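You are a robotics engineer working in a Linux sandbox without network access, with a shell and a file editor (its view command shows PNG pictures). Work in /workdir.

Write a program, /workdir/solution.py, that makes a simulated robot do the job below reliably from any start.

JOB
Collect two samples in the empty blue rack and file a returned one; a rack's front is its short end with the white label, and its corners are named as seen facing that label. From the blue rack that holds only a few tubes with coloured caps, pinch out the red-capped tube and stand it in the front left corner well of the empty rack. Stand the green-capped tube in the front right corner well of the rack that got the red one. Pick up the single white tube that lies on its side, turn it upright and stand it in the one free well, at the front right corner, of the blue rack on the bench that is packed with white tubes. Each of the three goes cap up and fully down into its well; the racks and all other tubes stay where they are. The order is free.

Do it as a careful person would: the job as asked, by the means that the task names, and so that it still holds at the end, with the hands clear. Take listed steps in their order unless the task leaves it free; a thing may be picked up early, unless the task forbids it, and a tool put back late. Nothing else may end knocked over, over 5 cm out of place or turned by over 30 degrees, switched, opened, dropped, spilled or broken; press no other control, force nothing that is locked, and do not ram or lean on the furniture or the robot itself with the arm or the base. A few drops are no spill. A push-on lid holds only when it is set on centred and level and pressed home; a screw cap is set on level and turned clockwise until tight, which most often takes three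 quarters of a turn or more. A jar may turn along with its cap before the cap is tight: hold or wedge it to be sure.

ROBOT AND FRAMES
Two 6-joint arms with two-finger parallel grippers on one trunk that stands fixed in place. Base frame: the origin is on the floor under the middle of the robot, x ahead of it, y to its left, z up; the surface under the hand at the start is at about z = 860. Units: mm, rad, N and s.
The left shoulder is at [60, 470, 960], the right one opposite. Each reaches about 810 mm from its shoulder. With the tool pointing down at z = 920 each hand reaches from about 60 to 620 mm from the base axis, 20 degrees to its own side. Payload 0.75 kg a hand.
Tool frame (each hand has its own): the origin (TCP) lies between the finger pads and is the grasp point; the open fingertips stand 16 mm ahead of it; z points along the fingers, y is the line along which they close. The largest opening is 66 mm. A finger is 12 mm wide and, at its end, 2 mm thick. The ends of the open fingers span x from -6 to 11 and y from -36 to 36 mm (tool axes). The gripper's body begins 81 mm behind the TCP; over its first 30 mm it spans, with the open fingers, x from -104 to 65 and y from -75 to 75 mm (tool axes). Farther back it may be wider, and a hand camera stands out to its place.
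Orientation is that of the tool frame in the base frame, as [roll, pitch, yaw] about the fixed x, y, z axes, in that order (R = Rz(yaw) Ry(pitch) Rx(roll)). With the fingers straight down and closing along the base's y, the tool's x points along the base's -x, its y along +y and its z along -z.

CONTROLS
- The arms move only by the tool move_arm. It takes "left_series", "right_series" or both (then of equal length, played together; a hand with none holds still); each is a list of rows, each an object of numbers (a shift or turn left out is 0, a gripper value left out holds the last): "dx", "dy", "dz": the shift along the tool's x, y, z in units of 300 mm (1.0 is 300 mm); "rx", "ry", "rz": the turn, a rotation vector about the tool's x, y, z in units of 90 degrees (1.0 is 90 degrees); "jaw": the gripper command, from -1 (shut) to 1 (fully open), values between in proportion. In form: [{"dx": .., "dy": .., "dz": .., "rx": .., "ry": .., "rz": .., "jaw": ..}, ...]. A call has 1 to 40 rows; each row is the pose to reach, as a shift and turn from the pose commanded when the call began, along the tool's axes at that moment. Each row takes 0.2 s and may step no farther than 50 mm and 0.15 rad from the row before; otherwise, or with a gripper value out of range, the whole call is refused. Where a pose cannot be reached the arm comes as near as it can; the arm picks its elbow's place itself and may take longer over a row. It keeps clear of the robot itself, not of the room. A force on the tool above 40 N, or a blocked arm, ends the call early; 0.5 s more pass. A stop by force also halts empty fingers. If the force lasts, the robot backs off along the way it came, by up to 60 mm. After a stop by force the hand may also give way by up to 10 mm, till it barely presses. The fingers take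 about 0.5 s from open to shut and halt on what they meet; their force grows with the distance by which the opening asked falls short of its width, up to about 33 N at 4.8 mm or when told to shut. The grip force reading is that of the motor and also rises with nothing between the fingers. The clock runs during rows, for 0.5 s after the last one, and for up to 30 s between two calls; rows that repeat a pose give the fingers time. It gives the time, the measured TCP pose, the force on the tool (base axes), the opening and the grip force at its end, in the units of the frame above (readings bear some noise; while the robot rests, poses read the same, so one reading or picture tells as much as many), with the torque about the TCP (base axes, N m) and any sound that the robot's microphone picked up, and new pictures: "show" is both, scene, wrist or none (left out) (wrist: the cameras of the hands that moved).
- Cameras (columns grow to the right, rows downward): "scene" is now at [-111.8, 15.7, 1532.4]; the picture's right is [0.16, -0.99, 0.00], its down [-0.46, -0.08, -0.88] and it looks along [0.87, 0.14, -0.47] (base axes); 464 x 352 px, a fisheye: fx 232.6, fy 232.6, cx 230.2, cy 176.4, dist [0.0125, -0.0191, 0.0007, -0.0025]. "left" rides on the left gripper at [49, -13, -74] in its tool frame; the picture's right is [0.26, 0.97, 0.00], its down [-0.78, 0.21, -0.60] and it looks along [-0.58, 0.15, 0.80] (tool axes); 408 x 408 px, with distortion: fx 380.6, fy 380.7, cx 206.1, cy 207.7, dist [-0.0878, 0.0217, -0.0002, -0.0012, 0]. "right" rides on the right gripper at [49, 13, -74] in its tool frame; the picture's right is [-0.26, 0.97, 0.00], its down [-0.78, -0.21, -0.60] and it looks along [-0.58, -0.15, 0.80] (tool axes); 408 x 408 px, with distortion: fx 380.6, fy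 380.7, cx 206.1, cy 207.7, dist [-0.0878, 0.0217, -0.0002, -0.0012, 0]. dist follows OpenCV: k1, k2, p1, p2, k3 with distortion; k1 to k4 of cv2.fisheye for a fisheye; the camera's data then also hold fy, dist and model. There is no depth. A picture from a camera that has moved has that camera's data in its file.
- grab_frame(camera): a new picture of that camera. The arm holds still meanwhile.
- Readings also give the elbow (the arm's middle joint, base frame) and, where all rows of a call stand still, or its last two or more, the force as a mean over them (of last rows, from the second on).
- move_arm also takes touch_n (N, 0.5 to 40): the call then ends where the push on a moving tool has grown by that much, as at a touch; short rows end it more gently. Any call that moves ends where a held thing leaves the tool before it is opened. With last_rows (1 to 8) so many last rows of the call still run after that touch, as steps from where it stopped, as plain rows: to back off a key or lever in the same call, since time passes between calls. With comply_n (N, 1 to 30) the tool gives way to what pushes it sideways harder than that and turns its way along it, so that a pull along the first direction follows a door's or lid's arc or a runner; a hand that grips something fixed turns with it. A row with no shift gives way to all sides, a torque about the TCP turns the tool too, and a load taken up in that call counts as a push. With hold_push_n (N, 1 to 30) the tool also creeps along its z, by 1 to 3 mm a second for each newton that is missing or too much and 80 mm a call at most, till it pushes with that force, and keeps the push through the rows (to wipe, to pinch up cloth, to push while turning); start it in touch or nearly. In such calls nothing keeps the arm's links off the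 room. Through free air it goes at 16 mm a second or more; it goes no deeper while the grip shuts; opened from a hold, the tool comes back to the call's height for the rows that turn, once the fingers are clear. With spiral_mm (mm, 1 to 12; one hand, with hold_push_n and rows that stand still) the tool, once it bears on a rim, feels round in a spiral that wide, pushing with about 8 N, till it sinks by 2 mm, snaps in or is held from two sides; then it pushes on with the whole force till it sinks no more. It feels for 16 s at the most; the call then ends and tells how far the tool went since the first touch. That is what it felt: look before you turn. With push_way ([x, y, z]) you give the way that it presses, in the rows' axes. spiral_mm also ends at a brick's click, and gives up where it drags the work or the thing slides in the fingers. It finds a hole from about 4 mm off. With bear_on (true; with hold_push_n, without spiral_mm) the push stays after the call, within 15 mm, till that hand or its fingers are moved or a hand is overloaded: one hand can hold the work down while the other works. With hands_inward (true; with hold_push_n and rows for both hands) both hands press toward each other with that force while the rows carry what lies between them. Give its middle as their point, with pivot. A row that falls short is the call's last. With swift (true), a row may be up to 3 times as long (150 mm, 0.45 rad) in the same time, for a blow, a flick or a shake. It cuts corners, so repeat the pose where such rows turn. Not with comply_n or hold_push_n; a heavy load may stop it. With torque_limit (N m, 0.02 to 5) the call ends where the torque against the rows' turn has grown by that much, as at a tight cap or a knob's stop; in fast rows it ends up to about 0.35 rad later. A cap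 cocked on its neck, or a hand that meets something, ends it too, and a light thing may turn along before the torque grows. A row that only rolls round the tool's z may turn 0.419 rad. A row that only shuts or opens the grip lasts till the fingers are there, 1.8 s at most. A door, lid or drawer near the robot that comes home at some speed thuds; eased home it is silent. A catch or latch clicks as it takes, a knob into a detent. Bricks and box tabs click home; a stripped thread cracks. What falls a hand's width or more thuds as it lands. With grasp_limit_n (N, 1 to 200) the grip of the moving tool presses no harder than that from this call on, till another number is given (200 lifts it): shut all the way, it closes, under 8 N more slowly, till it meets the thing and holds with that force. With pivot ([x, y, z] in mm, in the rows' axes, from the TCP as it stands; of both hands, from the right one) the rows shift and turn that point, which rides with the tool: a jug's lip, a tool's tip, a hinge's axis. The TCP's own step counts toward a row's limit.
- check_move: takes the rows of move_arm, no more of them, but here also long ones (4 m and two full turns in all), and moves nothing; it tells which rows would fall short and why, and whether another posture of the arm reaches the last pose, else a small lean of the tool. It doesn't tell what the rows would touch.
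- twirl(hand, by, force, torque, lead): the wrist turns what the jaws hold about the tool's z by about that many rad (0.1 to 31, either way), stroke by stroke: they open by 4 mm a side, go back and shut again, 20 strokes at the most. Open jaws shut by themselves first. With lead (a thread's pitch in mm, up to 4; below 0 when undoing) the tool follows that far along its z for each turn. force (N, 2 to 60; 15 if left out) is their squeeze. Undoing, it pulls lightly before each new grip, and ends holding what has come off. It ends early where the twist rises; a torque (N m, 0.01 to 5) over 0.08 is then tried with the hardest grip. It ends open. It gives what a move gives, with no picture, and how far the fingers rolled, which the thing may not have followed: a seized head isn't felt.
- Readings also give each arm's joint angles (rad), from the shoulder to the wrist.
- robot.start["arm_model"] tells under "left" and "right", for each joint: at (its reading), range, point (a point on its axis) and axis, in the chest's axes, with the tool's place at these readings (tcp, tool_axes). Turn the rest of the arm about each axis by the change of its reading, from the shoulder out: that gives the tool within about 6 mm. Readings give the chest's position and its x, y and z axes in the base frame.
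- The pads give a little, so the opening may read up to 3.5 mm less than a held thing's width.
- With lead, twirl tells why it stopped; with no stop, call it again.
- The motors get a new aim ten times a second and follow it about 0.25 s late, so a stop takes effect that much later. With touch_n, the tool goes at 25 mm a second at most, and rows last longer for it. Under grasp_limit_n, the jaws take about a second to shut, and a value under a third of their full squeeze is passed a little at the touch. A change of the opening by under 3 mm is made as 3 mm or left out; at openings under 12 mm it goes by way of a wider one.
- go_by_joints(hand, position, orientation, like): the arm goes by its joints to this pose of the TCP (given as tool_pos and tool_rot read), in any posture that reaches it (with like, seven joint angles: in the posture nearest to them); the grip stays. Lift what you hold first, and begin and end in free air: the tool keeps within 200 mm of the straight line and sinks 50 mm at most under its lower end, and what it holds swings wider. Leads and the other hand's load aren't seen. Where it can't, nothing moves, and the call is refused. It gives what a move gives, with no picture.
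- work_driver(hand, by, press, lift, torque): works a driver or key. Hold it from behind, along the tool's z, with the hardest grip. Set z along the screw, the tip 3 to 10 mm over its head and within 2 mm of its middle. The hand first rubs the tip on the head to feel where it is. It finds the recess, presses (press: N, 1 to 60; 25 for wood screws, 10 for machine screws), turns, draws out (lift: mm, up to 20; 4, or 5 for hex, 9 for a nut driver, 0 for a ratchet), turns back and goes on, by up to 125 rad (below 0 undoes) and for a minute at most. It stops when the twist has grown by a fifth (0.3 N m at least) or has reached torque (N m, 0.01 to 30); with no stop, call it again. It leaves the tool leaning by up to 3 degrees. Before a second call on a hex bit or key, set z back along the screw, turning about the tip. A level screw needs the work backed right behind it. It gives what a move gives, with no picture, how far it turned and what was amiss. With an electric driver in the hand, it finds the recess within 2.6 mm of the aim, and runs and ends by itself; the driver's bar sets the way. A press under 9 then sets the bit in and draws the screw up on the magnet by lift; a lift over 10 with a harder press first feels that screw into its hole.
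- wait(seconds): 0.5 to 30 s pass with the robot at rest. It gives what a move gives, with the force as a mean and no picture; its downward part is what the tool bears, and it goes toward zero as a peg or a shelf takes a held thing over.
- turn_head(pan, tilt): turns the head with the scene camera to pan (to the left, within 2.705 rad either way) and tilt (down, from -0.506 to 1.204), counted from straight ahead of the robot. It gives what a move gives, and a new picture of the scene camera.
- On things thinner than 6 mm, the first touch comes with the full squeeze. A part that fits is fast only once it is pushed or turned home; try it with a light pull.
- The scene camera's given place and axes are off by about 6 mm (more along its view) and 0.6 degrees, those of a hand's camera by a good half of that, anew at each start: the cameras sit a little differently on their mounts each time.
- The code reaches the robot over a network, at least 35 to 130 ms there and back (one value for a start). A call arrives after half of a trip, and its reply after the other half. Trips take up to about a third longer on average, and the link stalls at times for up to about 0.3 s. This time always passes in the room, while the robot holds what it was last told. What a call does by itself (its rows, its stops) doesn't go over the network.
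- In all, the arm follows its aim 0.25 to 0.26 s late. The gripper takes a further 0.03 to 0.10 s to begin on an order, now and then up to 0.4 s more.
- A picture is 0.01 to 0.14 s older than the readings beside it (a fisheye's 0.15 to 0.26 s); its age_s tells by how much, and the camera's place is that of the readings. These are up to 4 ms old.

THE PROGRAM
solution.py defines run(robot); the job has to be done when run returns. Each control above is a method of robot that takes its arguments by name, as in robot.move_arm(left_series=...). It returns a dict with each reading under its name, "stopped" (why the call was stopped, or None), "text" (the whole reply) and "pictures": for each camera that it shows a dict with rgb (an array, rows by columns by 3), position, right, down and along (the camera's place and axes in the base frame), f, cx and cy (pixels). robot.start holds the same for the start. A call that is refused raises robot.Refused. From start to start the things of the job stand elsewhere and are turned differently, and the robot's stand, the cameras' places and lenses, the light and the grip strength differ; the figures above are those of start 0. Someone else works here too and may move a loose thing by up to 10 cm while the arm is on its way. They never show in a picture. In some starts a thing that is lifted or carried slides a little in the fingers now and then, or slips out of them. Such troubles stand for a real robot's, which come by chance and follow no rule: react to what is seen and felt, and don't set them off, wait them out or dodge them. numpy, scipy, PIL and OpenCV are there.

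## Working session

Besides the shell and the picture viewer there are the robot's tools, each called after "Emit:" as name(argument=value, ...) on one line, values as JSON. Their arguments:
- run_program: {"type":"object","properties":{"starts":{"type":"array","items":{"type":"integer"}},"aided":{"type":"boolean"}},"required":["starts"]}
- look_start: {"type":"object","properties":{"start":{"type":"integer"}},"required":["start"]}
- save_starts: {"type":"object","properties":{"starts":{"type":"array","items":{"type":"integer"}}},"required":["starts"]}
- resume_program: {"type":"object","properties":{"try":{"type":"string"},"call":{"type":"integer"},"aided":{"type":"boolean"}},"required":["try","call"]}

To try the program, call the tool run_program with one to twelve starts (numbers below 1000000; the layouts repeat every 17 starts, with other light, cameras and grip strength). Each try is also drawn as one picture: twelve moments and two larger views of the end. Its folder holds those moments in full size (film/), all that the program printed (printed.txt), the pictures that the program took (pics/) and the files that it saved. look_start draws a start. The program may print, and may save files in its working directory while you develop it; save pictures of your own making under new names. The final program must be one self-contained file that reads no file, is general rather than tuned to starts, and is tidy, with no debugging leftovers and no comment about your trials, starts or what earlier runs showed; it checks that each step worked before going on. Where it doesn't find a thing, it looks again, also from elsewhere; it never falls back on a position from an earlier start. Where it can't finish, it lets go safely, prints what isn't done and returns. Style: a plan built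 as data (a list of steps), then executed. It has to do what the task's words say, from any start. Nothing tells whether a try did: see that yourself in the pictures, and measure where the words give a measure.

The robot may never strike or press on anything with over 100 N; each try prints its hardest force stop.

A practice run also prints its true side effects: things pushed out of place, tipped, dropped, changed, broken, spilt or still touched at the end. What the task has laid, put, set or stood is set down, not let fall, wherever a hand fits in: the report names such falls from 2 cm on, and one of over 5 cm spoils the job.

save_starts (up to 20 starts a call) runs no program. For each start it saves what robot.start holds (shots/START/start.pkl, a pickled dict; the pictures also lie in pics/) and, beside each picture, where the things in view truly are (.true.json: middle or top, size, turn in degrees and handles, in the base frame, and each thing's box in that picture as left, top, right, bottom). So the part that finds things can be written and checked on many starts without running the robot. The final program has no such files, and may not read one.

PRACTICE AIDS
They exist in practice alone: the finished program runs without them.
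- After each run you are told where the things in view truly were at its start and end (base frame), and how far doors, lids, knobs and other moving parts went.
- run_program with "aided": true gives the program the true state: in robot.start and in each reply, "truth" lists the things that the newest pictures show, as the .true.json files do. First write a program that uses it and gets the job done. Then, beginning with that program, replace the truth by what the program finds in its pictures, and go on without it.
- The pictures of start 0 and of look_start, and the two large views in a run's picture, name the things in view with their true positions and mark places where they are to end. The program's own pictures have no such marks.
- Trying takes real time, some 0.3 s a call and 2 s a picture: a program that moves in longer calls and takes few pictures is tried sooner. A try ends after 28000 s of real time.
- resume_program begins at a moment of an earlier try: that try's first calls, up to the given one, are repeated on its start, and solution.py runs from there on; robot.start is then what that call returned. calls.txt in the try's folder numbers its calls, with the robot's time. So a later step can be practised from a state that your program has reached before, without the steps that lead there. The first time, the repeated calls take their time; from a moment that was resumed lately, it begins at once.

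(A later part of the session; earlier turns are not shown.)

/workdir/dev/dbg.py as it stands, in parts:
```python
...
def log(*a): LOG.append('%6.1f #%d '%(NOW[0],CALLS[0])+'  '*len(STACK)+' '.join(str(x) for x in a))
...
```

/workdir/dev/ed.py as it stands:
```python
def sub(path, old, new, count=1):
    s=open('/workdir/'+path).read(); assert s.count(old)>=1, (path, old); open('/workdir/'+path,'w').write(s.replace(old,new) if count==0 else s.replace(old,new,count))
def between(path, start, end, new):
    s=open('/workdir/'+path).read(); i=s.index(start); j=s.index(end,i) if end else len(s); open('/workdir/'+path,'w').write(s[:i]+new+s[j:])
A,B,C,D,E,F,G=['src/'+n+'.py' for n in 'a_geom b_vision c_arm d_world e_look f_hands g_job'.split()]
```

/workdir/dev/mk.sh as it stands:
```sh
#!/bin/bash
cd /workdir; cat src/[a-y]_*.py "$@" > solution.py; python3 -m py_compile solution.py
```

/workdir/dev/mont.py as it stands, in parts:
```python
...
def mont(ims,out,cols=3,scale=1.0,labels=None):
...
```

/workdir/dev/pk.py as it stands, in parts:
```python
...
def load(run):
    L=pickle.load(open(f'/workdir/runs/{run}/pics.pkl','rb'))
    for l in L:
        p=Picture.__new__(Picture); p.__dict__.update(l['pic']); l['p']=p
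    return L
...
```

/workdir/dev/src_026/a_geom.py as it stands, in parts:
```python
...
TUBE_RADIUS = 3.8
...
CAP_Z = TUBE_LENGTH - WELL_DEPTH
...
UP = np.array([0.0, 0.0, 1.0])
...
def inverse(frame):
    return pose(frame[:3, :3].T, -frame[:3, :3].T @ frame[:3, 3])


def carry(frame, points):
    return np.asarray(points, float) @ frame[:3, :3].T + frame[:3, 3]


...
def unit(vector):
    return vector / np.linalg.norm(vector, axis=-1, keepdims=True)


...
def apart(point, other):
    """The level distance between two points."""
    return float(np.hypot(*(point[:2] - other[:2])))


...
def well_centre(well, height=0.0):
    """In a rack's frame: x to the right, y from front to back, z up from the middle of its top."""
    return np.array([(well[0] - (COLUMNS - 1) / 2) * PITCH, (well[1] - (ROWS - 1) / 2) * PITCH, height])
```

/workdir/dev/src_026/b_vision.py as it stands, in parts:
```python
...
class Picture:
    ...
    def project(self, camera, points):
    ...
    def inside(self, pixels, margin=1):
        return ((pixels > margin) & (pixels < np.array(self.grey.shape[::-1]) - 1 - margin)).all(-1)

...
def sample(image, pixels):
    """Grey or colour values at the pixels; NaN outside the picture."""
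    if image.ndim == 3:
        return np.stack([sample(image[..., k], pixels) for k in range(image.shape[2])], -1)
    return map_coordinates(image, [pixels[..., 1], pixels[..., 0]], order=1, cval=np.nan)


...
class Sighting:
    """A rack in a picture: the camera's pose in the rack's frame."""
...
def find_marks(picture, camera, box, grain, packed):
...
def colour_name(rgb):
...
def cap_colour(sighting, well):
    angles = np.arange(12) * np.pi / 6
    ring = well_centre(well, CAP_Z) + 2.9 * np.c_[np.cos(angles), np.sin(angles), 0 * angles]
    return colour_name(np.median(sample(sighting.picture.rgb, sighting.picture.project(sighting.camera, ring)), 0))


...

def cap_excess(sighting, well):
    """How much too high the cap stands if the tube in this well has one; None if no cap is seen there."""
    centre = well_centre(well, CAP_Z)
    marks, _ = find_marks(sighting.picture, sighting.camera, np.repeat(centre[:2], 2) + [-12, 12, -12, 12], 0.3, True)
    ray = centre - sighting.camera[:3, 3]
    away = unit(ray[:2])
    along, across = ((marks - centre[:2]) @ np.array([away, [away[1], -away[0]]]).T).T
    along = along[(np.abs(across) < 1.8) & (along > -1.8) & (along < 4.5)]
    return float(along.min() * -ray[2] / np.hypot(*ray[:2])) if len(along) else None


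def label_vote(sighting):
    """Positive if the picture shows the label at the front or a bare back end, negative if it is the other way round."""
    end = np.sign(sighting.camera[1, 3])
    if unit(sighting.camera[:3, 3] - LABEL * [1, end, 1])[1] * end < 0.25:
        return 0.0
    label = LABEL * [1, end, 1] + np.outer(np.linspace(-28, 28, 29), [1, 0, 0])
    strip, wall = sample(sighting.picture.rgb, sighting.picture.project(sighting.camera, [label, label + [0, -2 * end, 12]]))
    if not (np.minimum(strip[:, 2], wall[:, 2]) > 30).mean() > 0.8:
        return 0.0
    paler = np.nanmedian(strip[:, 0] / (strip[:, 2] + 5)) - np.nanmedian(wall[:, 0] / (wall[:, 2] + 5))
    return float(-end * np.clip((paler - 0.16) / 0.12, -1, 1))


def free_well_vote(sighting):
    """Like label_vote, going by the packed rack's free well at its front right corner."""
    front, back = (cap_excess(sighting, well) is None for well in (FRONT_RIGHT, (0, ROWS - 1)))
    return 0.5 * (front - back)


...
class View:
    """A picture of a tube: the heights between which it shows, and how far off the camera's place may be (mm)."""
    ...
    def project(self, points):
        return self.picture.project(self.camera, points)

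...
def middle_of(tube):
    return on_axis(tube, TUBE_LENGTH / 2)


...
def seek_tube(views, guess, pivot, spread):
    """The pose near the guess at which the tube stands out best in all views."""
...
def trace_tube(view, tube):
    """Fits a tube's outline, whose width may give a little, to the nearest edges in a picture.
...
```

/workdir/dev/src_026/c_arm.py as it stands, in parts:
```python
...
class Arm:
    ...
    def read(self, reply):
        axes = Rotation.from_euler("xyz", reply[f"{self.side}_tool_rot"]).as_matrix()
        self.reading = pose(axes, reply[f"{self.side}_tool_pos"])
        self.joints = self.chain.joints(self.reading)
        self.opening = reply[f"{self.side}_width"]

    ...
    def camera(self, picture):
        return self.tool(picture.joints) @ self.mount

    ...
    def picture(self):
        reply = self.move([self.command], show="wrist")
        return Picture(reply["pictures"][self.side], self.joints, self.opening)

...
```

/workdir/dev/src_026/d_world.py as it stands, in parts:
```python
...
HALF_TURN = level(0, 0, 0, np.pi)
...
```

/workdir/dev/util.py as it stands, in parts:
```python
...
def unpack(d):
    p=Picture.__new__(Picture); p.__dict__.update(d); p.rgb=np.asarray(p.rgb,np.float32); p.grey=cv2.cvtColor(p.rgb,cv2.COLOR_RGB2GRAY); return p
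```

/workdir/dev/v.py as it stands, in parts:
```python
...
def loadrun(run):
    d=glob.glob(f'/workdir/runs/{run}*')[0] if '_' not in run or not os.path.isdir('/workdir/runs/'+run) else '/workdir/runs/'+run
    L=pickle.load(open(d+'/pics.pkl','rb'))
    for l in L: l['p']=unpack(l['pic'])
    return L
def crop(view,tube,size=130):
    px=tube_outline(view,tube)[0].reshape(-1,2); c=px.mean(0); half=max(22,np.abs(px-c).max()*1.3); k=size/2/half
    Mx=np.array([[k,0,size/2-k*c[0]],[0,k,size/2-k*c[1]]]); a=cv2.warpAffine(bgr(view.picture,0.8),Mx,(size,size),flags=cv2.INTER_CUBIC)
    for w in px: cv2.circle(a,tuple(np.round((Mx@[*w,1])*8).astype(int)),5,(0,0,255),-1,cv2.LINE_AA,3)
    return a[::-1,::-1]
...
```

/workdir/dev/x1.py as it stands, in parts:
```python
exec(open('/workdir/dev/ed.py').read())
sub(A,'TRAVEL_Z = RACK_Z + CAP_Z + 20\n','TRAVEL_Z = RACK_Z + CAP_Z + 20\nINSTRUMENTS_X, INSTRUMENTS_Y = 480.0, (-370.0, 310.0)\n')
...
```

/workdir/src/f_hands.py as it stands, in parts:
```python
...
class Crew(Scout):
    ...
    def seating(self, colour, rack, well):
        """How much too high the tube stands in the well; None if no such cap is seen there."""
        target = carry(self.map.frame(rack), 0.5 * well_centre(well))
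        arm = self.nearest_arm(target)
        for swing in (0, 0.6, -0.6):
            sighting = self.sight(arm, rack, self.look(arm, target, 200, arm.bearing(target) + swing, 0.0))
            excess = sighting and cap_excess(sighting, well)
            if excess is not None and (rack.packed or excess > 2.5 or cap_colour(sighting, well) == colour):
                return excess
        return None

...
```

View /workdir/dev/m1.png

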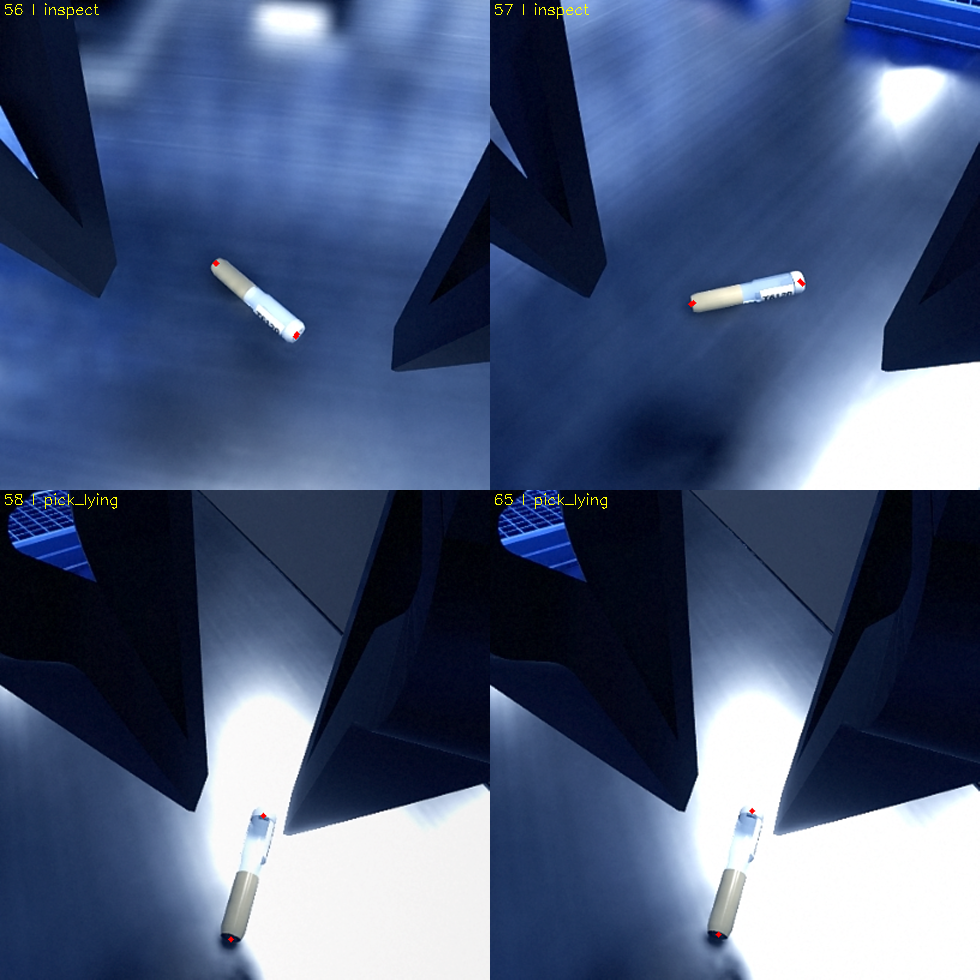

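View /workdir/dev/m2.png

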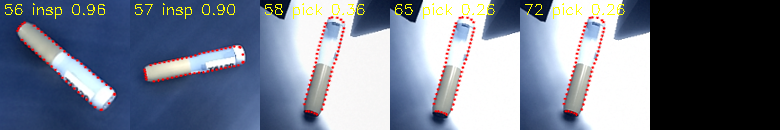

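```bash
cd /workdir; sed -n '/insert(/,$p' runs/028_start3/log.txt | grep -v 'label_vote\|creep\|spotter' | sed 's/  */ /g' | cut -c1-150 | head -75
```

```text
 108.2 #66 insert(,left,rack0,(0,0),0)
 114.1 #69 sight(,right,rack0,pic24) -> S(pic24 n75 m11.9)
 114.1 #69 gauge(,left,rack0,{})
 116.9 #71 measure (pic25,pic26) q [0.94 0.97] foot [ 0. 0. -0.] cap [ 0. 0. -0.]
 116.9 #71 gauge -> P([25.1 -0. 41.5] z[-0.61 0. -0.79])
 124.8 #78 descend 34:-0.1,0.9,-0.5 28:-0.4,0.1,-0.3 23:-0.2,-0.5,-0.6 17:0.4,-0.2,0.6 12:-0.2,0.1,-0.1 Fz6 
 124.8 #78 gauge(,left,rack0,{})
 126.4 #80 track_rack None None
 126.4 #80 measure (pic27,pic28) q [1. 0.83] foot [1.3 0. 0.7] cap [ 0.6 -0. 0.7]
 126.4 #80 gauge -> P([23.7 0. 41.8] z[-0.59 -0. -0.8 ])
 130.5 #85 descend 8:1.3,0.0,0.8 5:0.8,-0.0,0.0 2:0.8,-0.1,-0.3 -2:-0.7,0.1,-0.8 -6:-0.4,-0.2,0.6 Fz6 
 133.3 #89 TRUTH red capped tube [430. -47. 888.] -> [430. -47. 882.]
 134.3 #89 descend -11:0.0,-0.1,0.3 -16:0.3,-0.2,1.2 -22:0.5,0.1,-0.6 Fz6 
 138.5 #92 seating(,red,rack0,(0,0))
 145.4 #95 sight(,right,rack0,pic30) -> S(pic30 n69 m8.1)
 145.4 #95 cap_excess(S(pic30 n69 m8.1),(0,0)) -> None
 148.7 #97 sight(,right,rack0,pic31) -> S(pic31 n75 m6.4)
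 148.7 #97 cap_excess(S(pic31 n75 m6.4),(0,0)) -> None
 152.9 #99 sight(,right,rack0,pic32) -> S(pic32 n75 m11.0)
 152.9 #99 cap_excess(S(pic32 n75 m11.0),(0,0)) -> None
 152.9 #99 press_home(,rack0,(0,0))
 165.5 #112 descend 25:-0.0,0.2,-1.0 19:0.5,0.1,4.2 19:0.3,0.2,-0.5 14:-0.7,0.3,-1.7 10:-0.5,0.3,1.1 7:-0.9,0.2,-0.7 4:-0.3,0.2,2.4 4:0.1,0.2,0.5 1:0.
 166.7 #113 seating(,red,rack0,(0,0))
 168.9 #115 sight(,right,rack0,pic34) -> S(pic34 n68 m7.6)
 168.9 #115 cap_excess(S(pic34 n68 m7.6),(0,0)) -> None
 172.1 #117 sight(,right,rack0,pic35) -> S(pic35 n75 m6.2)
 172.1 #117 cap_excess(S(pic35 n75 m6.2),(0,0)) -> 0.94
 172.1 #117 seating -> 0.94
 172.1 #117 deliver -> (rack0,(0,0))
 172.1 #117 fetch(,green,(rack0,(7,0)))
 172.1 #117 find_lying(,green,[400. 0. 860.],0)
 172.1 #117 pick_standing(,green,rack1,(7,0),(rack0,(7,0)))
 176.6 #119 track_rack S(pic36 n58 m0.0) [-0.9 -0.4 -0.1 0.8 -0.3 -0.3]
 180.9 #123 descend 19:0.1,-0.2,0.3 13:0.1,-0.6,-0.8 Fz6 
 185.6 #128 descend 7:0.8,0.5,1.2 2:0.8,0.8,-0.1 -4:0.4,0.4,0.6 -9:-0.3,0.5,0.7 Fz6 
 186.9 #129 grip 7.0 32.4 P([23.6 -0. 42.8] z[-0.61 0. -0.8 ]) joints [ 0.8 0.81 1.09 -0.23 0.59 0.47]
 186.9 #130 TRUTH green capped tube [520. -31. 881.] -> [521. -30. 891.]
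 193.0 #133 deliver(,green,(rack0,(7,0)),0)
 193.0 #133 insert(,right,rack0,(7,0),0)
 200.2 #136 sight(,left,rack0,pic38) -> S(pic38 n76 m11.3)
 200.2 #136 gauge(,right,rack0,{})
 202.8 #138 measure (pic39,pic40) q [0.91 0.97] foot [-0.8 -0.3 -0.8] cap [-0.4 -0. -0.8]
 202.8 #138 gauge -> P([24.7 -0.3 42.9] z[-0.61 0.01 -0.79])
 210.7 #145 descend 34:-0.4,0.5,-1.0 28:-1.0,-0.2,-0.7 23:0.5,-0.3,1.2 17:1.2,0.2,0.0 12:0.1,0.6,0.6 Fz6 
 210.7 #145 gauge(,right,rack0,{})
 212.3 #147 track_rack None None
 212.3 #147 measure (pic41,pic42) q [1. 1.] foot [ 0.3 -0.2 0.9] cap [-0.1 -0.1 0.9]
 212.3 #147 gauge -> P([23.9 -0.2 42.3] z[-0.6 0. -0.8])
 216.6 #152 descend 8:-0.4,-0.4,-0.2 5:0.5,-0.6,0.2 2:1.1,-0.7,0.1 -2:-0.3,0.1,0.3 -6:-0.7,0.4,-1.8 Fz6 
 219.1 #156 TRUTH green capped tube [450. 13. 887.] -> [449. 13. 883.]
 220.1 #156 descend -11:0.3,0.3,1.8 -16:0.8,0.6,-0.8 -22:-0.3,0.8,1.2 Fz6 
 223.9 #159 seating(,green,rack0,(7,0))
 230.6 #162 sight(,right,rack0,pic44) -> S(pic44 n73 m8.2)
 230.6 #162 cap_excess(S(pic44 n73 m8.2),(7,0)) -> -0.24
 230.6 #162 seating -> -0.24
 230.6 #162 deliver -> (rack0,(7,0))
 230.6 #162 fetch(,white,(rack2P,(7,0)))
 230.6 #162 find_lying(,white,[400. 0. 860.],0)
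 230.6 #162 find_lying(,white,[400. 0. 860.],6)
 254.7 #173 inspect(,left,P([411.7 153.3 863.8] z[0. 1. 0.]))
 262.5 #177 inspect -> (P([411.4 195.1 863.8] z[-0. -1. -0.]),white)
 262.5 #177 find_lying -> P([411.4 195.1 863.8] z[-0. -1. -0.])
 262.5 #177 pick_lying(,left,P([411.4 195.1 863.8] z[-0. -1. -0.]))
 266.8 #180 measure (pic52) q [0.98] foot [-0. 0.3 0.3] cap [0. 0.1 0.3]
 270.1 #183 descend 37:-0.0,0.3,0.9 29:0.3,1.5,0.5 22:0.3,1.4,-0.2 Fz6 
 270.9 #184 measure (pic53) q [0.86] foot [-0. 0.2 0.7] cap [0. 0.1 0.7]
 273.8 #187 descend 16:0.3,1.0,0.5 11:0.7,0.2,0.2 6:-0.2,0.4,-0.6 Fz7 
 275.4 #189 descend 2:-0.1,0.3,0.4 0:-0.4,0.3,-0.1 Fz6 
 276.7 #190 grip 5.5 32.8 P([16.3 0. 11.3] z[-0.99 0. 0.14]) joints [-0.63 0.59 1.46 -0.13 1.03 1.06]
 280.1 #192 deliver(,white,(rack2P,(7,0)),0)
 280.1 #192 hand_over(,left,P([12.5 0. 47.9] z[-0.26 0. -0.97]))
 280.1 #192 meeting(,left,P([12.5 0. 47.9] z[-0.26 0. -0.97])) -> (P([371.2 127.9 969.4] z[-0.75 -0.5 -0.43]),P([347.1 109.2 991.1] z[ 0.38 0.58 -0.72
 297.4 #201 measure (pic54,pic55,pic56) q [0.9 0.93 0.93] foot [ 0. 0. -0.] cap [ 0. 0. -0.]
 305.6 #207 grip 6.7 33.4 P([14. 0. 47.4] z[-0.28 -0. -0.96]) joints [ 1.13 0.76 0.96 -0.11 0.62 -0.44]
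 314.3 #210 insert(,right,rack2P,(7,0),0)
```

```bash
cd /workdir; cat > dev/cc.py <<'E'
# cc.py run:idx:col,row ... crops around a well's cap
import sys; B=sys.argv[1:]; sys.argv=sys.argv[:1]
exec(open('/workdir/dev/v.py').read())
ims=[];lab=[];R={}
for b in B:
    run,i,w=b.split(':'); w=eval(w); L=R.setdefault(run,None) or loadrun(run); R[run]=L; l=L[int(i)]; p=l['p']
    r=[r for r in l['racks'] if r['camera'] is not None][0]; cam=r['camera']
    best=None
    for r in l['racks']:
        if r['camera'] is None: continue
        for T in (np.eye(4),HALF_TURN):
            c=T@r['camera']; W=l['tool']@l['mount']@inverse(c); pt=carry(W,well_centre(w))
            tt=[t for t in l['truth'] if t['name']==('empty rack well a1' if w==(0,0) else 'empty rack well h1')]
            d=apart(pt,np.array(tt[0]['top'])) if tt else 99
            if best is None or d<best[0]: best=(d,c)
    cam=best[1]; c=p.project(cam,well_centre(w,CAP_Z)); k=5; size=200
    Mx=np.array([[k,0,size/2-k*c[0]],[0,k,size/2-k*c[1]]]); a=cv2.warpAffine(bgr(p,0.8),Mx,(size,size),flags=cv2.INTER_CUBIC)
    s=Sighting(p,cam,70); ims.append(a[::-1,::-1]); lab.append(f'{i} {cap_colour(s,w)} {cap_excess(s,w)}'[:18])
mont(ims,'/workdir/dev/m.png',6,1,lab)
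E
python3 dev/cc.py 028_start3:30:0,0 028_start3:31:0,0 028_start3:32:0,0 028_start3:34:0,0 028_start3:35:0,0 028_start3:44:7,0; grep -n "seating\|press_home\|RAISED\|refind(\|pick_standing(" runs/028_start3/log.txt | tail -22 | sed 's/  */ /g' | cut -c1-120
```

```text
111: 223.9 #159 seating(,green,rack0,(7,0))
114: 230.6 #162 seating -> -0.24
153: 345.6 #235 seating(,white,rack2P,(7,0))
156: 347.8 #237 seating -> -1.13
158: 347.8 #237 seating(,red,rack0,(0,0))
167: 363.0 #244 pick_standing(,red,rack0,(0,0),(rack0,(0,0)))
190: 413.5 #286 seating(,red,rack0,(0,0))
197: 427.8 #293 press_home(,rack0,(0,0))
199: 440.7 #305 seating(,red,rack0,(0,0))
206: 450.4 #311 deliver RAISED Trouble('it does not stand in its well')
207: 450.4 #311 refind(,rack0)
218: 470.3 #320 seating(,red,rack0,(0,0))
227: 486.3 #327 pick_standing(,red,rack0,(0,0),(rack0,(0,0)))
230: 498.9 #338 pick_standing RAISED Trouble('the fingers met something on their way down')
231: 498.9 #338 fetch RAISED Trouble('the fingers met something on their way down')
232: 501.1 #340 refind(,rack0)
243: 520.8 #349 seating(,red,rack0,(0,0))
252: 536.9 #356 pick_standing(,red,rack0,(0,0),(rack0,(0,0)))
275: 594.7 #409 seating(,red,rack0,(0,0))
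280: 605.8 #414 seating -> 0.90
282: 605.8 #414 seating(,green,rack0,(7,0))
285: 614.2 #417 seating -> -0.17
```

View /workdir/dev/m.png

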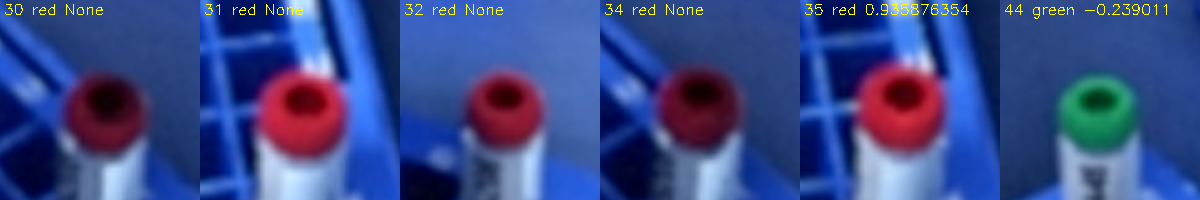

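```bash
cd /workdir; cat > dev/t34.py <<'E'
import sys; sys.argv=sys.argv[:1]
exec(open('/workdir/dev/v.py').read())
import os
out=[]
for d in sorted(glob.glob('/workdir/runs/02[678]_*')):
    if not os.path.exists(d+'/pics.pkl'): continue
    L=loadrun(os.path.basename(d))
    for i,l in enumerate(L):
        if l['tag'] not in ('seating','study'): continue
        T={t['name']:t for t in l['truth']}
        for tube,wn,w,packed,z in (('red capped tube','empty rack well a1',(0,0),False,881),('green capped tube','empty rack well h1',(7,0),False,881),('stray tube','full rack well h1',(7,0),True,883)):
            if wn not in T: continue
            there=tube in T and apart(np.array(T[tube]['centre']),np.array(T[wn]['top']))<3
            best=None
            for r in l['racks']:
                if r['camera'] is None or r['packed']!=packed: continue
                for H in (np.eye(4),HALF_TURN):
                    c=H@r['camera']; W=l['tool']@l['mount']@inverse(c); dd=apart(carry(W,well_centre(w)),np.array(T[wn]['top']))
                    if best is None or dd<best[0]: best=(dd,c)
            if best and best[0]<6 and l['p'].inside(l['p'].project(best[1],well_centre(w,CAP_Z)),12):
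                out.append(dict(run=os.path.basename(d),i=i,tag=l['tag'],pic=l['pic'],cam=best[1],w=w,packed=packed,tube=tube,there=there,dz=T[tube]['centre'][2]-z if there else None))
pickle.dump(out,open('/workdir/dev/seat.pkl','wb')); print(len(out))
E
python3 dev/t34.py; cat > dev/t35.py <<'E'
import sys; sys.argv=sys.argv[:1]
exec(open('/workdir/dev/v.py').read())
S=pickle.load(open('/workdir/dev/seat.pkl','rb'))
for mode in ('grey','maxRG','own'):
    res={}
    for s in S:
        if s['tag']!='seating': continue
        p=unpack(s['pic'])
        if mode=='maxRG': p.grey=p.rgb[...,:2].max(2)
        if mode=='own': p.grey=np.ascontiguousarray(p.rgb[...,0 if s['tube'][0]=='r' else 1])
        res.setdefault((s['tube'][:5],s['there']),[]).append(cap_excess(Sighting(p,s['cam'],70),s['w']))
    for k,v in sorted(res.items()):
        a=np.array([x for x in v if x is not None]); print(mode,k,len(v),'found',len(a),np.round(np.percentile(a,[0,10,50,90,100]),2) if len(a) else '')
E
python3 dev/t35.py
```

```text
385
grey ('green', False) 15 found 0 
grey ('green', True) 62 found 62 [-0.36 -0.2   0.15  0.34  0.54]
grey ('red c', True) 85 found 79 [-0.67  0.02  0.18  0.42  0.99]
grey ('stray', False) 43 found 0 
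grey ('stray', True) 14 found 14 [-1.09 -1.04 -0.22  0.69  0.89]
maxRG ('green', False) 15 found 0 
maxRG ('green', True) 62 found 62 [-0.53 -0.31  0.08  0.27  0.4 ]
maxRG ('red c', True) 85 found 74 [-1.45 -0.32 -0.05  0.09  0.63]
maxRG ('stray', False) 43 found 0 
maxRG ('stray', True) 14 found 14 [-1.09 -1.04 -0.2   0.67  0.91]
own ('green', False) 15 found 0 
own ('green', True) 62 found 62 [-0.53 -0.31  0.08  0.27  0.4 ]
own ('red c', True) 85 found 74 [-1.45 -0.33 -0.05  0.09  0.62]
own ('stray', False) 43 found 0 
own ('stray', True) 14 found 14 [-1.09 -1.03 -0.2   0.71  0.91]
```

```bash
cd /workdir; cat > dev/t35.py <<'E'
import sys; sys.argv=sys.argv[:1]
exec(open('/workdir/dev/v.py').read())
S=pickle.load(open('/workdir/dev/seat.pkl','rb'))
def ex2(sighting,well,colour):
    centre = well_centre(well, CAP_Z); ray = centre - sighting.camera[:3, 3]; away=unit(ray*[1,1,0])
    along=np.arange(-8,20,0.25); side=np.cross(away,UP)
    pts=centre+along[:,None,None]*away+np.array([-1,0,1])[:,None]*side
    rgb=sample(sighting.picture.rgb,sighting.picture.project(sighting.camera,pts)).mean(1)
    hit=along[[colour_name(c)==colour for c in rgb]]
    if len(hit)<10: return None
    return float((hit.max()-3.9)*-ray[2]/np.hypot(*ray[:2]))
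for tag in ('seating','study'):
    res={}
    for s in S:
        if s['tag']!=tag or s['packed']: continue
        p=unpack(s['pic'])
        res.setdefault((s['tube'][:5],s['there']),[]).append(ex2(Sighting(p,s['cam'],70),s['w'],s['tube'].split()[0]))
    for k,v in sorted(res.items()):
        a=np.array([x for x in v if x is not None]); print(tag,k,len(v),'found',len(a),np.round(np.percentile(a,[0,10,50,90,100]),2) if len(a) else '')
a=[np.degrees(np.arccos(unit(s['cam'][:3,3]-well_centre(s['w'],CAP_Z))[2])) for s in S if s['tag']=='seating']; print(np.percentile(a,[0,10,50,90,100]))
E
python3 dev/t35.py
```

```text
seating ('green', False) 15 found 0 
seating ('green', True) 62 found 62 [-1.61 -1.16 -0.46  0.08  0.43]
seating ('red c', True) 85 found 85 [-1.58 -0.95 -0.1   0.37  0.5 ]
study ('green', False) 45 found 0 
study ('red c', False) 49 found 0 
[16.7  24.69 37.38 58.44 66.25]
```

```bash
cd /workdir; python3 - <<'E'
exec(open('dev/ed.py').read())
between(B,"def cap_excess(","def label_vote(",'''def cap_excess(sighting, well, colour):
    """How much too high a tube stands in this well; None if no such cap is seen there.
    A white cap is told by its socket, a coloured one by its far edge."""
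    centre = well_centre(well, CAP_Z)
    ray = centre - sighting.camera[:3, 3]
    away = unit(ray * [1, 1, 0])
    aside = np.cross(away, UP)
    if colour == "white":
        marks, _ = find_marks(sighting.picture, sighting.camera, np.repeat(centre[:2], 2) + [-12, 12, -12, 12], 0.3, True)
        along, across = np.array([away[:2], aside[:2]]) @ (marks - centre[:2]).T
        along = along[(np.abs(across) < 1.8) & (along > -1.8) & (along < 4.5)]
        offset = along.min() if len(along) else None
    else:
        along = np.arange(-8, 20, 0.25)
        strip = centre + along[:, None, None] * away + np.outer([-1, 0, 1], aside)
        seen = sample(sighting.picture.rgb, sighting.picture.project(sighting.camera, strip)).mean(1)
        along = along[[colour_name(rgb) == colour for rgb in seen]]
        offset = along.max() - TUBE_RADIUS if len(along) >= 10 else None
    return None if offset is None else float(offset * -ray[2] / np.hypot(*ray[:2]))


''')
sub(B,"cap_excess(sighting, well) is None","cap_excess(sighting, well, \"white\") is None")
sub(F,"""            excess = sighting and cap_excess(sighting, well)
            if excess is not None and (rack.packed or excess > 2.5 or cap_colour(sighting, well) == colour):
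""","""            excess = sighting and cap_excess(sighting, well, colour)
            if excess is not None:
""")
E
dev/mk.sh dev/dbg.py; cat dev/pk.py | head -30; cat > dev/t36.py <<'E'
import sys; sys.argv=sys.argv[:1]
exec(open('/workdir/dev/v.py').read())
L=loadrun('028_start6'); ims=[];lab=[]
for i in (58,65,72):
    l=L[i]; t=l['traces'][-1]; v=View(l['p'],t['camera'],t['span'])
    st=seek_tube([v],t['guess'],21,np.array((0.1,3,3,.06,.01,.01))); q,e=trace_tube(v,st)
    print(np.round((inverse(t['guess'])@st)[:3,3],1),q,[x for x in l['truth'] if x['name']=='stray tube'][0]['centre'],middle_of(t['guess']),middle_of(st))
    ims+= [crop(v,t['guess'],300),crop(v,st,300)]; lab+=['guess','seek']
mont(ims,'/workdir/dev/m.png',4,1,lab)
E
python3 dev/t36.py
```

```text
exec(open('/workdir/dev/util.py').read())
def load(run):
    L=pickle.load(open(f'/workdir/runs/{run}/pics.pkl','rb'))
    for l in L:
        p=Picture.__new__(Picture); p.__dict__.update(l['pic']); l['p']=p
    return L
def dot(a,p,cam,P,col=(0,255,0),r=2):
    for q in p.project(cam,np.atleast_2d(P)): cv2.circle(a,tuple(np.round(q*8).astype(int)),r*8,col,1,cv2.LINE_AA,3)
if __name__=='__main__' and len(sys.argv)>1:
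    L=load(sys.argv[1]); cols=int(sys.argv[2]); sc=float(sys.argv[3]); ims=[];lab=[]
    idx=eval('np.r_['+sys.argv[4]+']') if len(sys.argv)>4 else range(len(L))
    for i in idx:
        l=L[i]; a=bgr(l['p'],0.8)
        if 'foot' in l: dot(a,l['p'],l['mount'],[l['foot'],l['foot']+42*l['axis']])
        if 'tube' in l: dot(a,l['p'],l['mount'],carry(l['tube'],[[0,0,0],[0,0,42]]))
        if 'cam' in l: draw_rack(a,l['p'],l['cam'])
        ims.append(a[::-1,::-1]); lab.append(f"{i} {l['tag']}")
    mont(ims,'/workdir/dev/m.png',cols,sc,lab)
def frame_of(foot,axis):
    return pose(turn(np.cross(UP,axis)/max(1e-9,np.linalg.norm(np.cross(UP,axis)))*np.arccos(axis[2])),foot)
def show_trace(tr,tube,span,size=200):
    p=tr.picture; px,_,_=tube_outline(p,tr.camera,tube,span); ref=p.project(tr.camera,on_axis(tube,tr.heights))@[1,1j]; got=tr.pixels@[1,1j]
    sp=(got[1]-got[0])/(ref[1]-ref[0]); z=(px.reshape(-1,2)@[1,1j]-ref[0])*sp+got[0]
    c=z.mean(); half=max(25,np.abs(z-c).max()*1.4); k=size/2/half
    Mx=np.array([[k,0,size/2-k*c.real],[0,k,size/2-k*c.imag]]); a=cv2.warpAffine(bgr(p,0.8),Mx,(size,size),flags=cv2.INTER_CUBIC)
    for w,col in [(v,(0,0,255)) for v in z]+[(v,(0,255,0)) for v in got]+[(ref[0],(255,0,255))]:
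        cv2.circle(a,tuple(np.round((Mx@[w.real,w.imag,1])*8).astype(int)),8,col,-1,cv2.LINE_AA,3)
    return a[::-1,::-1]
[0.  0.8 1. ] 0.36 [299.0, 296.0, 864.0] [301.6  292.01 863.8 ] [299.75 292.39 863.8 ]
[ 0.   0.1 -0.1] 0.26 [299.0, 296.0, 864.0] [301.41 291.55 863.8 ] [299.68 293.21 863.8 ]
[0.  0.  0.9] 0.26 [299.0, 296.0, 864.0] [301.58 291.63 863.8 ] [299.15 292.57 863.8 ]
```

View /workdir/dev/m.png

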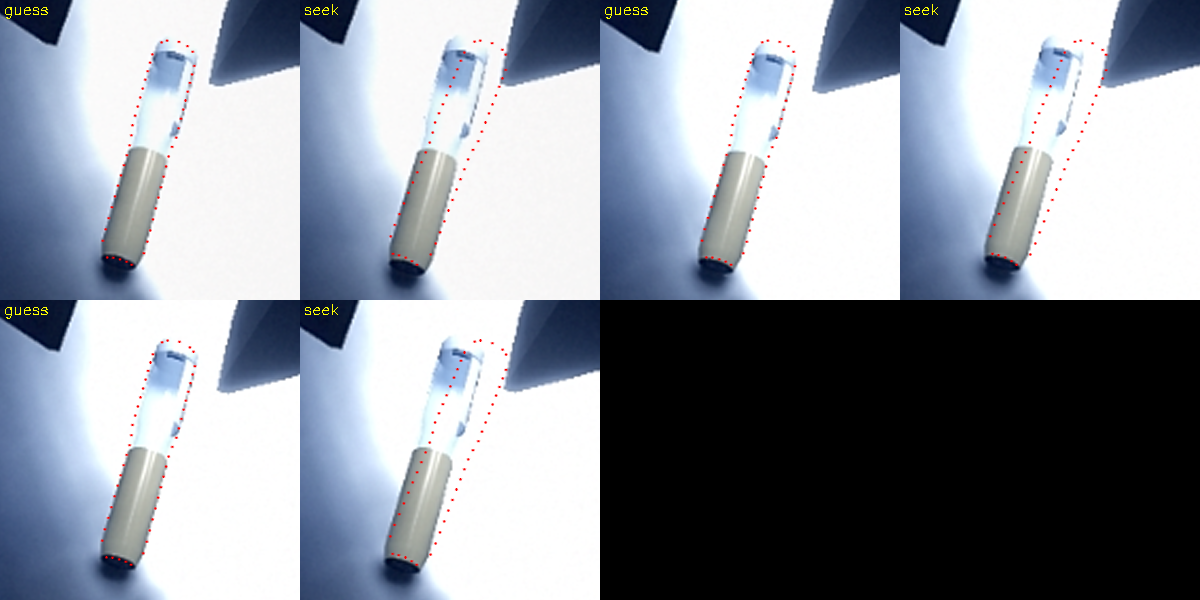

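```bash
cd /workdir; python3 - <<'E'
import glob,re,numpy as np
rows=[]
for d in sorted(glob.glob('runs/02[678]_*')):
    try: L=open(d+'/log.txt').read().split('\n')
    except: continue
    for x in L:
        m=re.search(r'measure \((.*?)\) q \[(.*?)\] foot \[(.*?)\] cap \[(.*?)\]',x)
        if m and m[1].count('pic')>=2:
            f=np.array(m[3].split(),float); c=np.array(m[4].split(),float); q=np.array(m[2].split(),float)
            rows.append((m[1].count('pic'),*f))
            if np.linalg.norm(f)>2.6 or np.linalg.norm(c)>2.6 or (len(q)==3 and (q>.65).sum()<2): print(d[5:],m[1],q,f,c)
a=np.array(rows); print(len(a),a[a[:,0]==2].std(0),a[a[:,0]==3].std(0))
E
grep -h "BLOCKED" -B0 runs/028_*/log.txt | sed 's/  */ /g' | cut -c1-190
```

```text
026_start2 pic38,pic39 [0.97 0.83] [-0.7  0.3 -4.1] [ 1.4  0.1 -4.2]
026_start4 pic34,pic35 [0.74 0.77] [ 3.3 -0.8 -4.4] [ 0.4 -0.2 -4.5]
026_start4 pic55,pic56 [0.89 0.71] [ 2.  -0.5 -3.5] [ 0.2 -0.  -3.6]
026_start4 pic58,pic59 [0.83 0.71] [-2.8  0.8  3.3] [ 0.6 -0.1  3.1]
027_start9 pic30,pic31 [0.57 0.91] [0.4 0.1 0.3] [-2.7 -0.2  0.2]
027_start9 pic37,pic38 [0.54 0.71] [ 8.1  0.6 -6.1] [ 4.1  0.1 -6.3]
028_start12 pic31,pic32 [0.97 0.97] [ 1.4 -0.1 -2.6] [-0.7  0.1 -2.7]
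028_start13 pic49,pic50,pic51 [0.63 0.53 0.7 ] [-1.1 -0.8  2.5] [-0.1  0.3  2.4]
028_start14 pic52,pic53 [0.69 0.66] [ 1.   0.1 -0.3] [ 2.6 -0.2 -0.3]
028_start16 pic50,pic51 [0.83 0.86] [-0.   0.3  0.4] [ 4.2 -0.1  0.2]
028_start16 pic52,pic53 [0.97 0.66] [0.3 0.2 0.3] [-3.3 -0.1  0.1]
210 [0.         0.89725651 0.25084069 0.95970924] [0.         0.44204072 0.49484846 0.88209977]
 305.9 #203 descend 17:0.7,-1.1,0.8 12:0.5,-0.7,-0.0 8:0.1,0.0,-0.0 5:0.1,-1.2,0.2 2:0.2,-1.8,0.1 -2:0.8,-1.9,1.6 -6:3.6,-1.7,5.1 -6:6.6,-1.9,4.5 Fz19 BLOCKED
--
 362.9 #248 descend 8:0.6,-0.2,0.2 5:0.0,-0.2,0.4 2:0.5,-0.1,0.3 -2:0.9,0.5,2.2 -2:2.5,1.3,2.2 Fz14 BLOCKED
--
 319.1 #202 descend 17:0.4,-0.8,0.7 12:0.9,-0.7,0.3 8:0.4,-0.5,-0.0 5:-0.6,0.1,0.1 2:0.8,-0.6,-0.1 -2:0.9,-1.2,2.3 -2:2.9,-1.1,1.8 Fz16 BLOCKED
--
 130.3 #79 descend 8:0.7,-1.0,0.3 5:-0.1,-1.8,-0.0 2:0.4,-1.0,1.0 -2:1.1,-1.2,2.5 -2:2.5,-1.8,2.1 Fz12 BLOCKED
--
 331.2 #222 descend 17:0.2,0.0,1.5 12:0.4,0.2,0.1 8:-0.7,-0.1,0.5 5:-0.3,-1.1,-0.3 2:0.2,-0.9,-0.4 -2:2.2,-0.5,2.3 -2:3.3,-0.8,2.2 Fz15 BLOCKED
--
 341.6 #232 descend -11:3.3,0.0,5.6 -11:5.3,-0.3,4.7 Fz25 BLOCKED
--
 498.9 #338 descend 7:-0.2,0.0,1.5 2:0.9,0.2,3.9 2:1.3,0.2,1.9 Fz6 BLOCKED
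--
 157.2 #87 descend 8:-0.3,-0.4,0.8 5:0.7,-0.5,-0.7 2:0.3,-0.6,0.5 -2:1.0,-0.2,2.4 -2:1.7,0.3,2.2 Fz14 BLOCKED
--
 182.3 #108 descend 8:0.5,-0.6,0.8 5:0.1,0.7,-1.1 2:-0.0,0.8,-0.3 -2:1.0,1.4,3.0 -2:1.5,1.6,2.8 Fz14 BLOCKED
--
 379.3 #246 descend -9:3.0,1.0,2.7 -9:4.0,0.8,2.5 Fz23 BLOCKED
```

```bash
cd /workdir; cat > dev/t37.py <<'E'
import sys,os; B=sys.argv[1:]; sys.argv=sys.argv[:1]
exec(open('/workdir/dev/v.py').read())
for d in sorted(glob.glob('/workdir/runs/%s*'%B[0])):
    if not os.path.exists(d+'/pics.pkl'): continue
    L=pickle.load(open(d+'/pics.pkl','rb')); out=[]
    for i,l in enumerate(L):
        if l['held'] is None: continue
        c=middle_of(l['tool']@l['held'])
        T=[t for t in l['truth'] if t['name'] in('red capped tube','green capped tube','stray tube')]
        if not T: continue
        t=min(T,key=lambda t:np.linalg.norm(np.array(t['centre'])-c))
        z=t['centre'][2]-c[2]
        out.append('%s%d:%.0f/%d'%(t['name'][0],i,z,t['tilt']))
    print(os.path.basename(d),' '.join(out))
E
python3 dev/t37.py 02[78]; sed -n '/LAG/{x;p;x;p};h' runs/028_start12/log.txt | cut -c1-160
```

```text
027_start0 r23:-1/1 r25:-2/0 g32:-2/0 g34:-3/0 s53:0/1 s55:-1/2
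027_start1 r23:-2/1 r25:-2/0 g32:-3/1 g34:-3/0 s48:-0/1 s50:0/0
027_start10 r26:-1/0 r28:-2/0 g36:-2/0 g38:-2/2 s60:1/1 s62:1/1
027_start11 r23:-2/0 r25:-2/1 g32:-3/1 g34:-2/1 s55:1/1 s63:0/0 s65:1/3
027_start5 r26:-2/1 r28:-1/1 g35:-1/1 g37:-2/0 s52:0/1 s54:-0/2
027_start7 r23:-2/0 r25:-2/0 g32:-2/1 g34:-2/2 s71:1/0 s73:-0/3
027_start8 r23:-2/0 r25:-3/0 g32:-2/0 g34:-1/2 g37:-1/2 g40:-1/2 g42:-2/0 s55:-0/1 s57:1/3
027_start9 r23:-1/0 r26:-2/0 r29:-1/0 r31:-2/3 g38:-3/0 g41:-3/1 g43:-2/0 s67:1/0 s69:1/0
028_start12 r23:-2/0 r25:-2/1 g32:-4/1 g34:-1/2 s48:0/0 s50:-0/2
028_start13 r29:-1/2 r31:-2/2 g38:-2/0 g40:-1/1 s57:0/1 s59:-0/1
028_start14 r23:-1/1 r25:-2/1 g32:-2/1 g34:-4/1 s51:1/1 s53:1/1 s56:1/3 s58:-0/1
028_start15 r23:-1/0 r25:-1/0 g32:-2/0 g34:-2/1 s51:-0/2 s53:0/4
028_start16 r23:-1/1 r25:-1/1 g32:-3/0 g34:-1/0 s51:1/1 s53:-1/6 r63:-2/0 r65:-2/1 r68:-2/1 r70:-2/4
028_start19 r23:-2/1 r25:-1/1 g32:-3/0 g34:-2/0 s51:0/1 s53:1/1 s56:1/4 s58:-2/1
028_start2 r23:-2/0 r25:-2/1 r28:-1/0 r30:-2/1 g37:-2/1 g39:-3/1 s56:0/1 s58:0/1 s61:-0/2 s63:-1/2
028_start22 r23:-2/0 r25:-2/0 g32:-2/0 g34:-2/1 s51:1/1 s53:1/0
028_start25 r23:-2/2 r25:-2/0 g32:-3/1 g34:-0/3 s55:1/1 s57:0/1
028_start3 r26:-2/0 r28:-2/0 g40:-2/0 g42:-2/1 s59:-0/0 s61:0/4 r71:-2/0 r73:-2/2 r102:-2/0 r104:-2/0
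028_start4 r26:-2/1 r28:-2/1 r31:-2/1 r33:-1/1 r36:-2/3 r38:-1/1 g45:-3/1 g47:-3/1 s60:1/1 s62:0/4
028_start6 r23:-2/0 r25:-2/1 g32:-2/1 g34:-2/0
  82.3 #43   cap_excess(S(pic17 n92 m13.3),(0,11)) -> -0.17
  84.8 #44   LAG left [ -1.5  -0.6 -28. ]
```

```bash
cd /workdir; grep -B4 -A6 LAG runs/028_start12/log.txt | sed 's/  */ /g' | cut -c1-160; sed -n 40,47p runs/028_start12/calls.txt | cut -c1-250; grep -c LAG runs/02[2-7]*/log.txt | grep -v ':0'
```

```text
 82.3 #43 sight(,left,rack2P,pic17) -> S(pic17 n92 m13.3)
 82.3 #43 label_vote(S(pic17 n92 m13.3)) -> 1.00
 82.3 #43 cap_excess(S(pic17 n92 m13.3),(7,0)) -> None
 82.3 #43 cap_excess(S(pic17 n92 m13.3),(0,11)) -> -0.17
 84.8 #44 LAG left [ -1.5 -0.6 -28. ]
 85.5 #45 sight(,left,rack2P,pic18) -> S(pic18 n89 m12.3)
 85.5 #45 label_vote(S(pic18 n89 m12.3)) -> 1.00
 85.5 #45 cap_excess(S(pic18 n89 m12.3),(7,0)) -> None
 85.5 #45 cap_excess(S(pic18 n89 m12.3),(0,11)) -> -0.02
 85.5 #45 study -> True
 85.5 #45 fetch(,red,(rack1,(0,0)))
40 76.5 s move_arm
41 79.6 s move_arm
42 81.5 s move_arm
43 82.3 s move_arm
44 84.8 s move_arm
45 85.5 s move_arm
46 90.4 s move_arm
47 91.1 s move_arm
```

```bash
cd /workdir; python3 - <<'E'
import glob,re,numpy as np
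rows=[]
for d in sorted(glob.glob('runs/02[678]_*')):
    try: L=open(d+'/log.txt').read().split('\n')
    except: continue
    for x in L:
        if 'descend' in x and ' 8:' in x and ' -2:' in x:
            e=[np.array(m.split(','),float) for m in re.findall(r' 2:(\S+)',x)][-1]
            e5=[np.array(m.split(','),float) for m in re.findall(r' 5:(\S+)',x)][-1]
            e2=[np.array(m.split(','),float) for m in re.findall(r' -2:(\S+)',x)][0]
            rows.append((np.hypot(*e[:2]),*e,*e5[:2],*e2[:2],'BLOCKED' in x,' 17:' in x))
a=np.array(sorted(rows)); np.set_printoptions(suppress=True,precision=1,linewidth=200)
print(len(a),a[:,-2].sum(),'mean',a[:,1:8].mean(0),'sd',a[:,1:8].std(0))
for lo,hi in ((0,.4),(.4,.6),(.6,.8),(.8,1),(1,3)):
    m=(a[:,0]>=lo)&(a[:,0]<hi); print(lo,hi,m.sum(),a[m,-2].sum())
print(a[a[:,-2]>0])
E
```

```text
70 8.0 mean [ 0.2 -0.1 -0.   0.2 -0.1  0.3 -0.1] sd [0.5 0.5 0.7 0.5 0.5 0.5 0.5]
0 0.4 19 0.0
0.4 0.6 22 2.0
0.6 0.8 8 1.0
0.8 1 9 2.0
1 3 12 3.0
[[ 0.4 -0.1  0.4 -0.5 -1.1  0.1  1.2  0.   1.   0. ]
 [ 0.5  0.5 -0.1  0.3  0.  -0.2  0.9  0.5  1.   0. ]
 [ 0.7  0.3 -0.6  0.5  0.7 -0.5  1.  -0.2  1.   0. ]
 [ 0.8 -0.   0.8 -0.3  0.1  0.7  1.   1.4  1.   0. ]
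 [ 0.9  0.2 -0.9 -0.4 -0.3 -1.1  2.2 -0.5  1.   1. ]
 [ 1.   0.8 -0.6 -0.1 -0.6  0.1  0.9 -1.2  1.   1. ]
 [ 1.1  0.4 -1.   1.  -0.1 -1.8  1.1 -1.2  1.   0. ]
 [ 1.8  0.2 -1.8  0.1  0.1 -1.2  0.8 -1.9  1.   1. ]]
```

```bash
cd /workdir; grep -B9 -A9 " -11:3.3" runs/028_start2/log.txt | sed 's/  */ /g' | cut -c1-190;  grep -B9 -A7 " -9:3.0" runs/028_start4/log.txt | sed 's/  */ /g' | cut -c1-190
```

```text
 359.3 #227 gauge(,right,rack2P,{})
 362.6 #229 measure (pic59,pic60) q [0.83 0.83] foot [ 1.4 -0.1 -0. ] cap [-1.4 -0. -0.1]
 362.6 #229 gauge -> P([12.2 -0.1 48.7] z[-0.22 0. -0.98])
 368.5 #234 descend 34:-0.1,0.4,-0.5 28:0.3,0.6,-0.1 23:0.6,0.6,-0.5 Fz8 
 368.5 #234 gauge(,right,rack2P,{})
 370.2 #236 measure (pic61,pic62) q [0.86 0.74] foot [0. 0. 0.] cap [-0. 0. 0.]
 370.2 #236 gauge -> P([12.2 0. 48.7] z[-0.22 -0. -0.98])
 376.8 #243 descend 17:1.5,0.8,0.2 12:0.4,1.0,0.6 8:0.0,-0.1,0.4 5:0.1,-0.0,0.6 2:-0.2,1.2,-0.7 -2:1.0,1.3,1.5 -6:2.3,0.9,0.5 Fz10 
 377.6 #244 track_rack S(pic63 n86 m0.0) [ 0.7 2.1 -0.6 0.4 -1.8 5.6]
 379.3 #246 descend -9:3.0,1.0,2.7 -9:4.0,0.8,2.5 Fz23 BLOCKED
 382.0 #248 seating(,white,rack2P,(7,0))
 384.2 #250 sight(,right,rack2P,pic64) -> S(pic64 n96 m15.8)
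 384.2 #250 cap_excess(S(pic64 n96 m15.8),(7,0)) -> -0.54
 384.2 #250 seating -> -0.54
 384.2 #250 deliver -> (rack2P,(7,0))
 384.2 #250 seating(,red,rack0,(0,0))
 392.9 #253 sight(,right,rack0,pic65) -> S(pic65 n76 m6.3)
```

```bash
cd /workdir; grep -B9 -A5 "341.6 #232 descend" runs/028_start*/log.txt | sed 's/  */ /g' | cut -c1-210; python3 - <<'E'
import pickle
L=pickle.load(open('/workdir/runs/028_start4/pics.pkl','rb'))
for i in (61,62,63,64): print(i,[(t['name'],t.get('centre',t.get('top')),t.get('tilt')) for t in L[i]['truth'] if t['name'] in ('stray tube','full rack well h1','full tube rack')])
E
python3 dev/v.py 028_start4 3 1.1 61,62,63
```

```text
61 [('stray tube', [321.0, -251.0, 928.0], 4), ('full rack well h1', [320.0, -252.0, 862.0], None)]
62 [('stray tube', [321.0, -251.0, 928.0], 4), ('full rack well h1', [320.0, -252.0, 862.0], None)]
63 [('stray tube', [320.0, -250.0, 901.0], 7), ('full rack well h1', [319.0, -252.0, 862.0], None)]
64 [('stray tube', [319.0, -252.0, 883.0], 0), ('full rack well h1', [319.0, -251.0, 862.0], None)]
```

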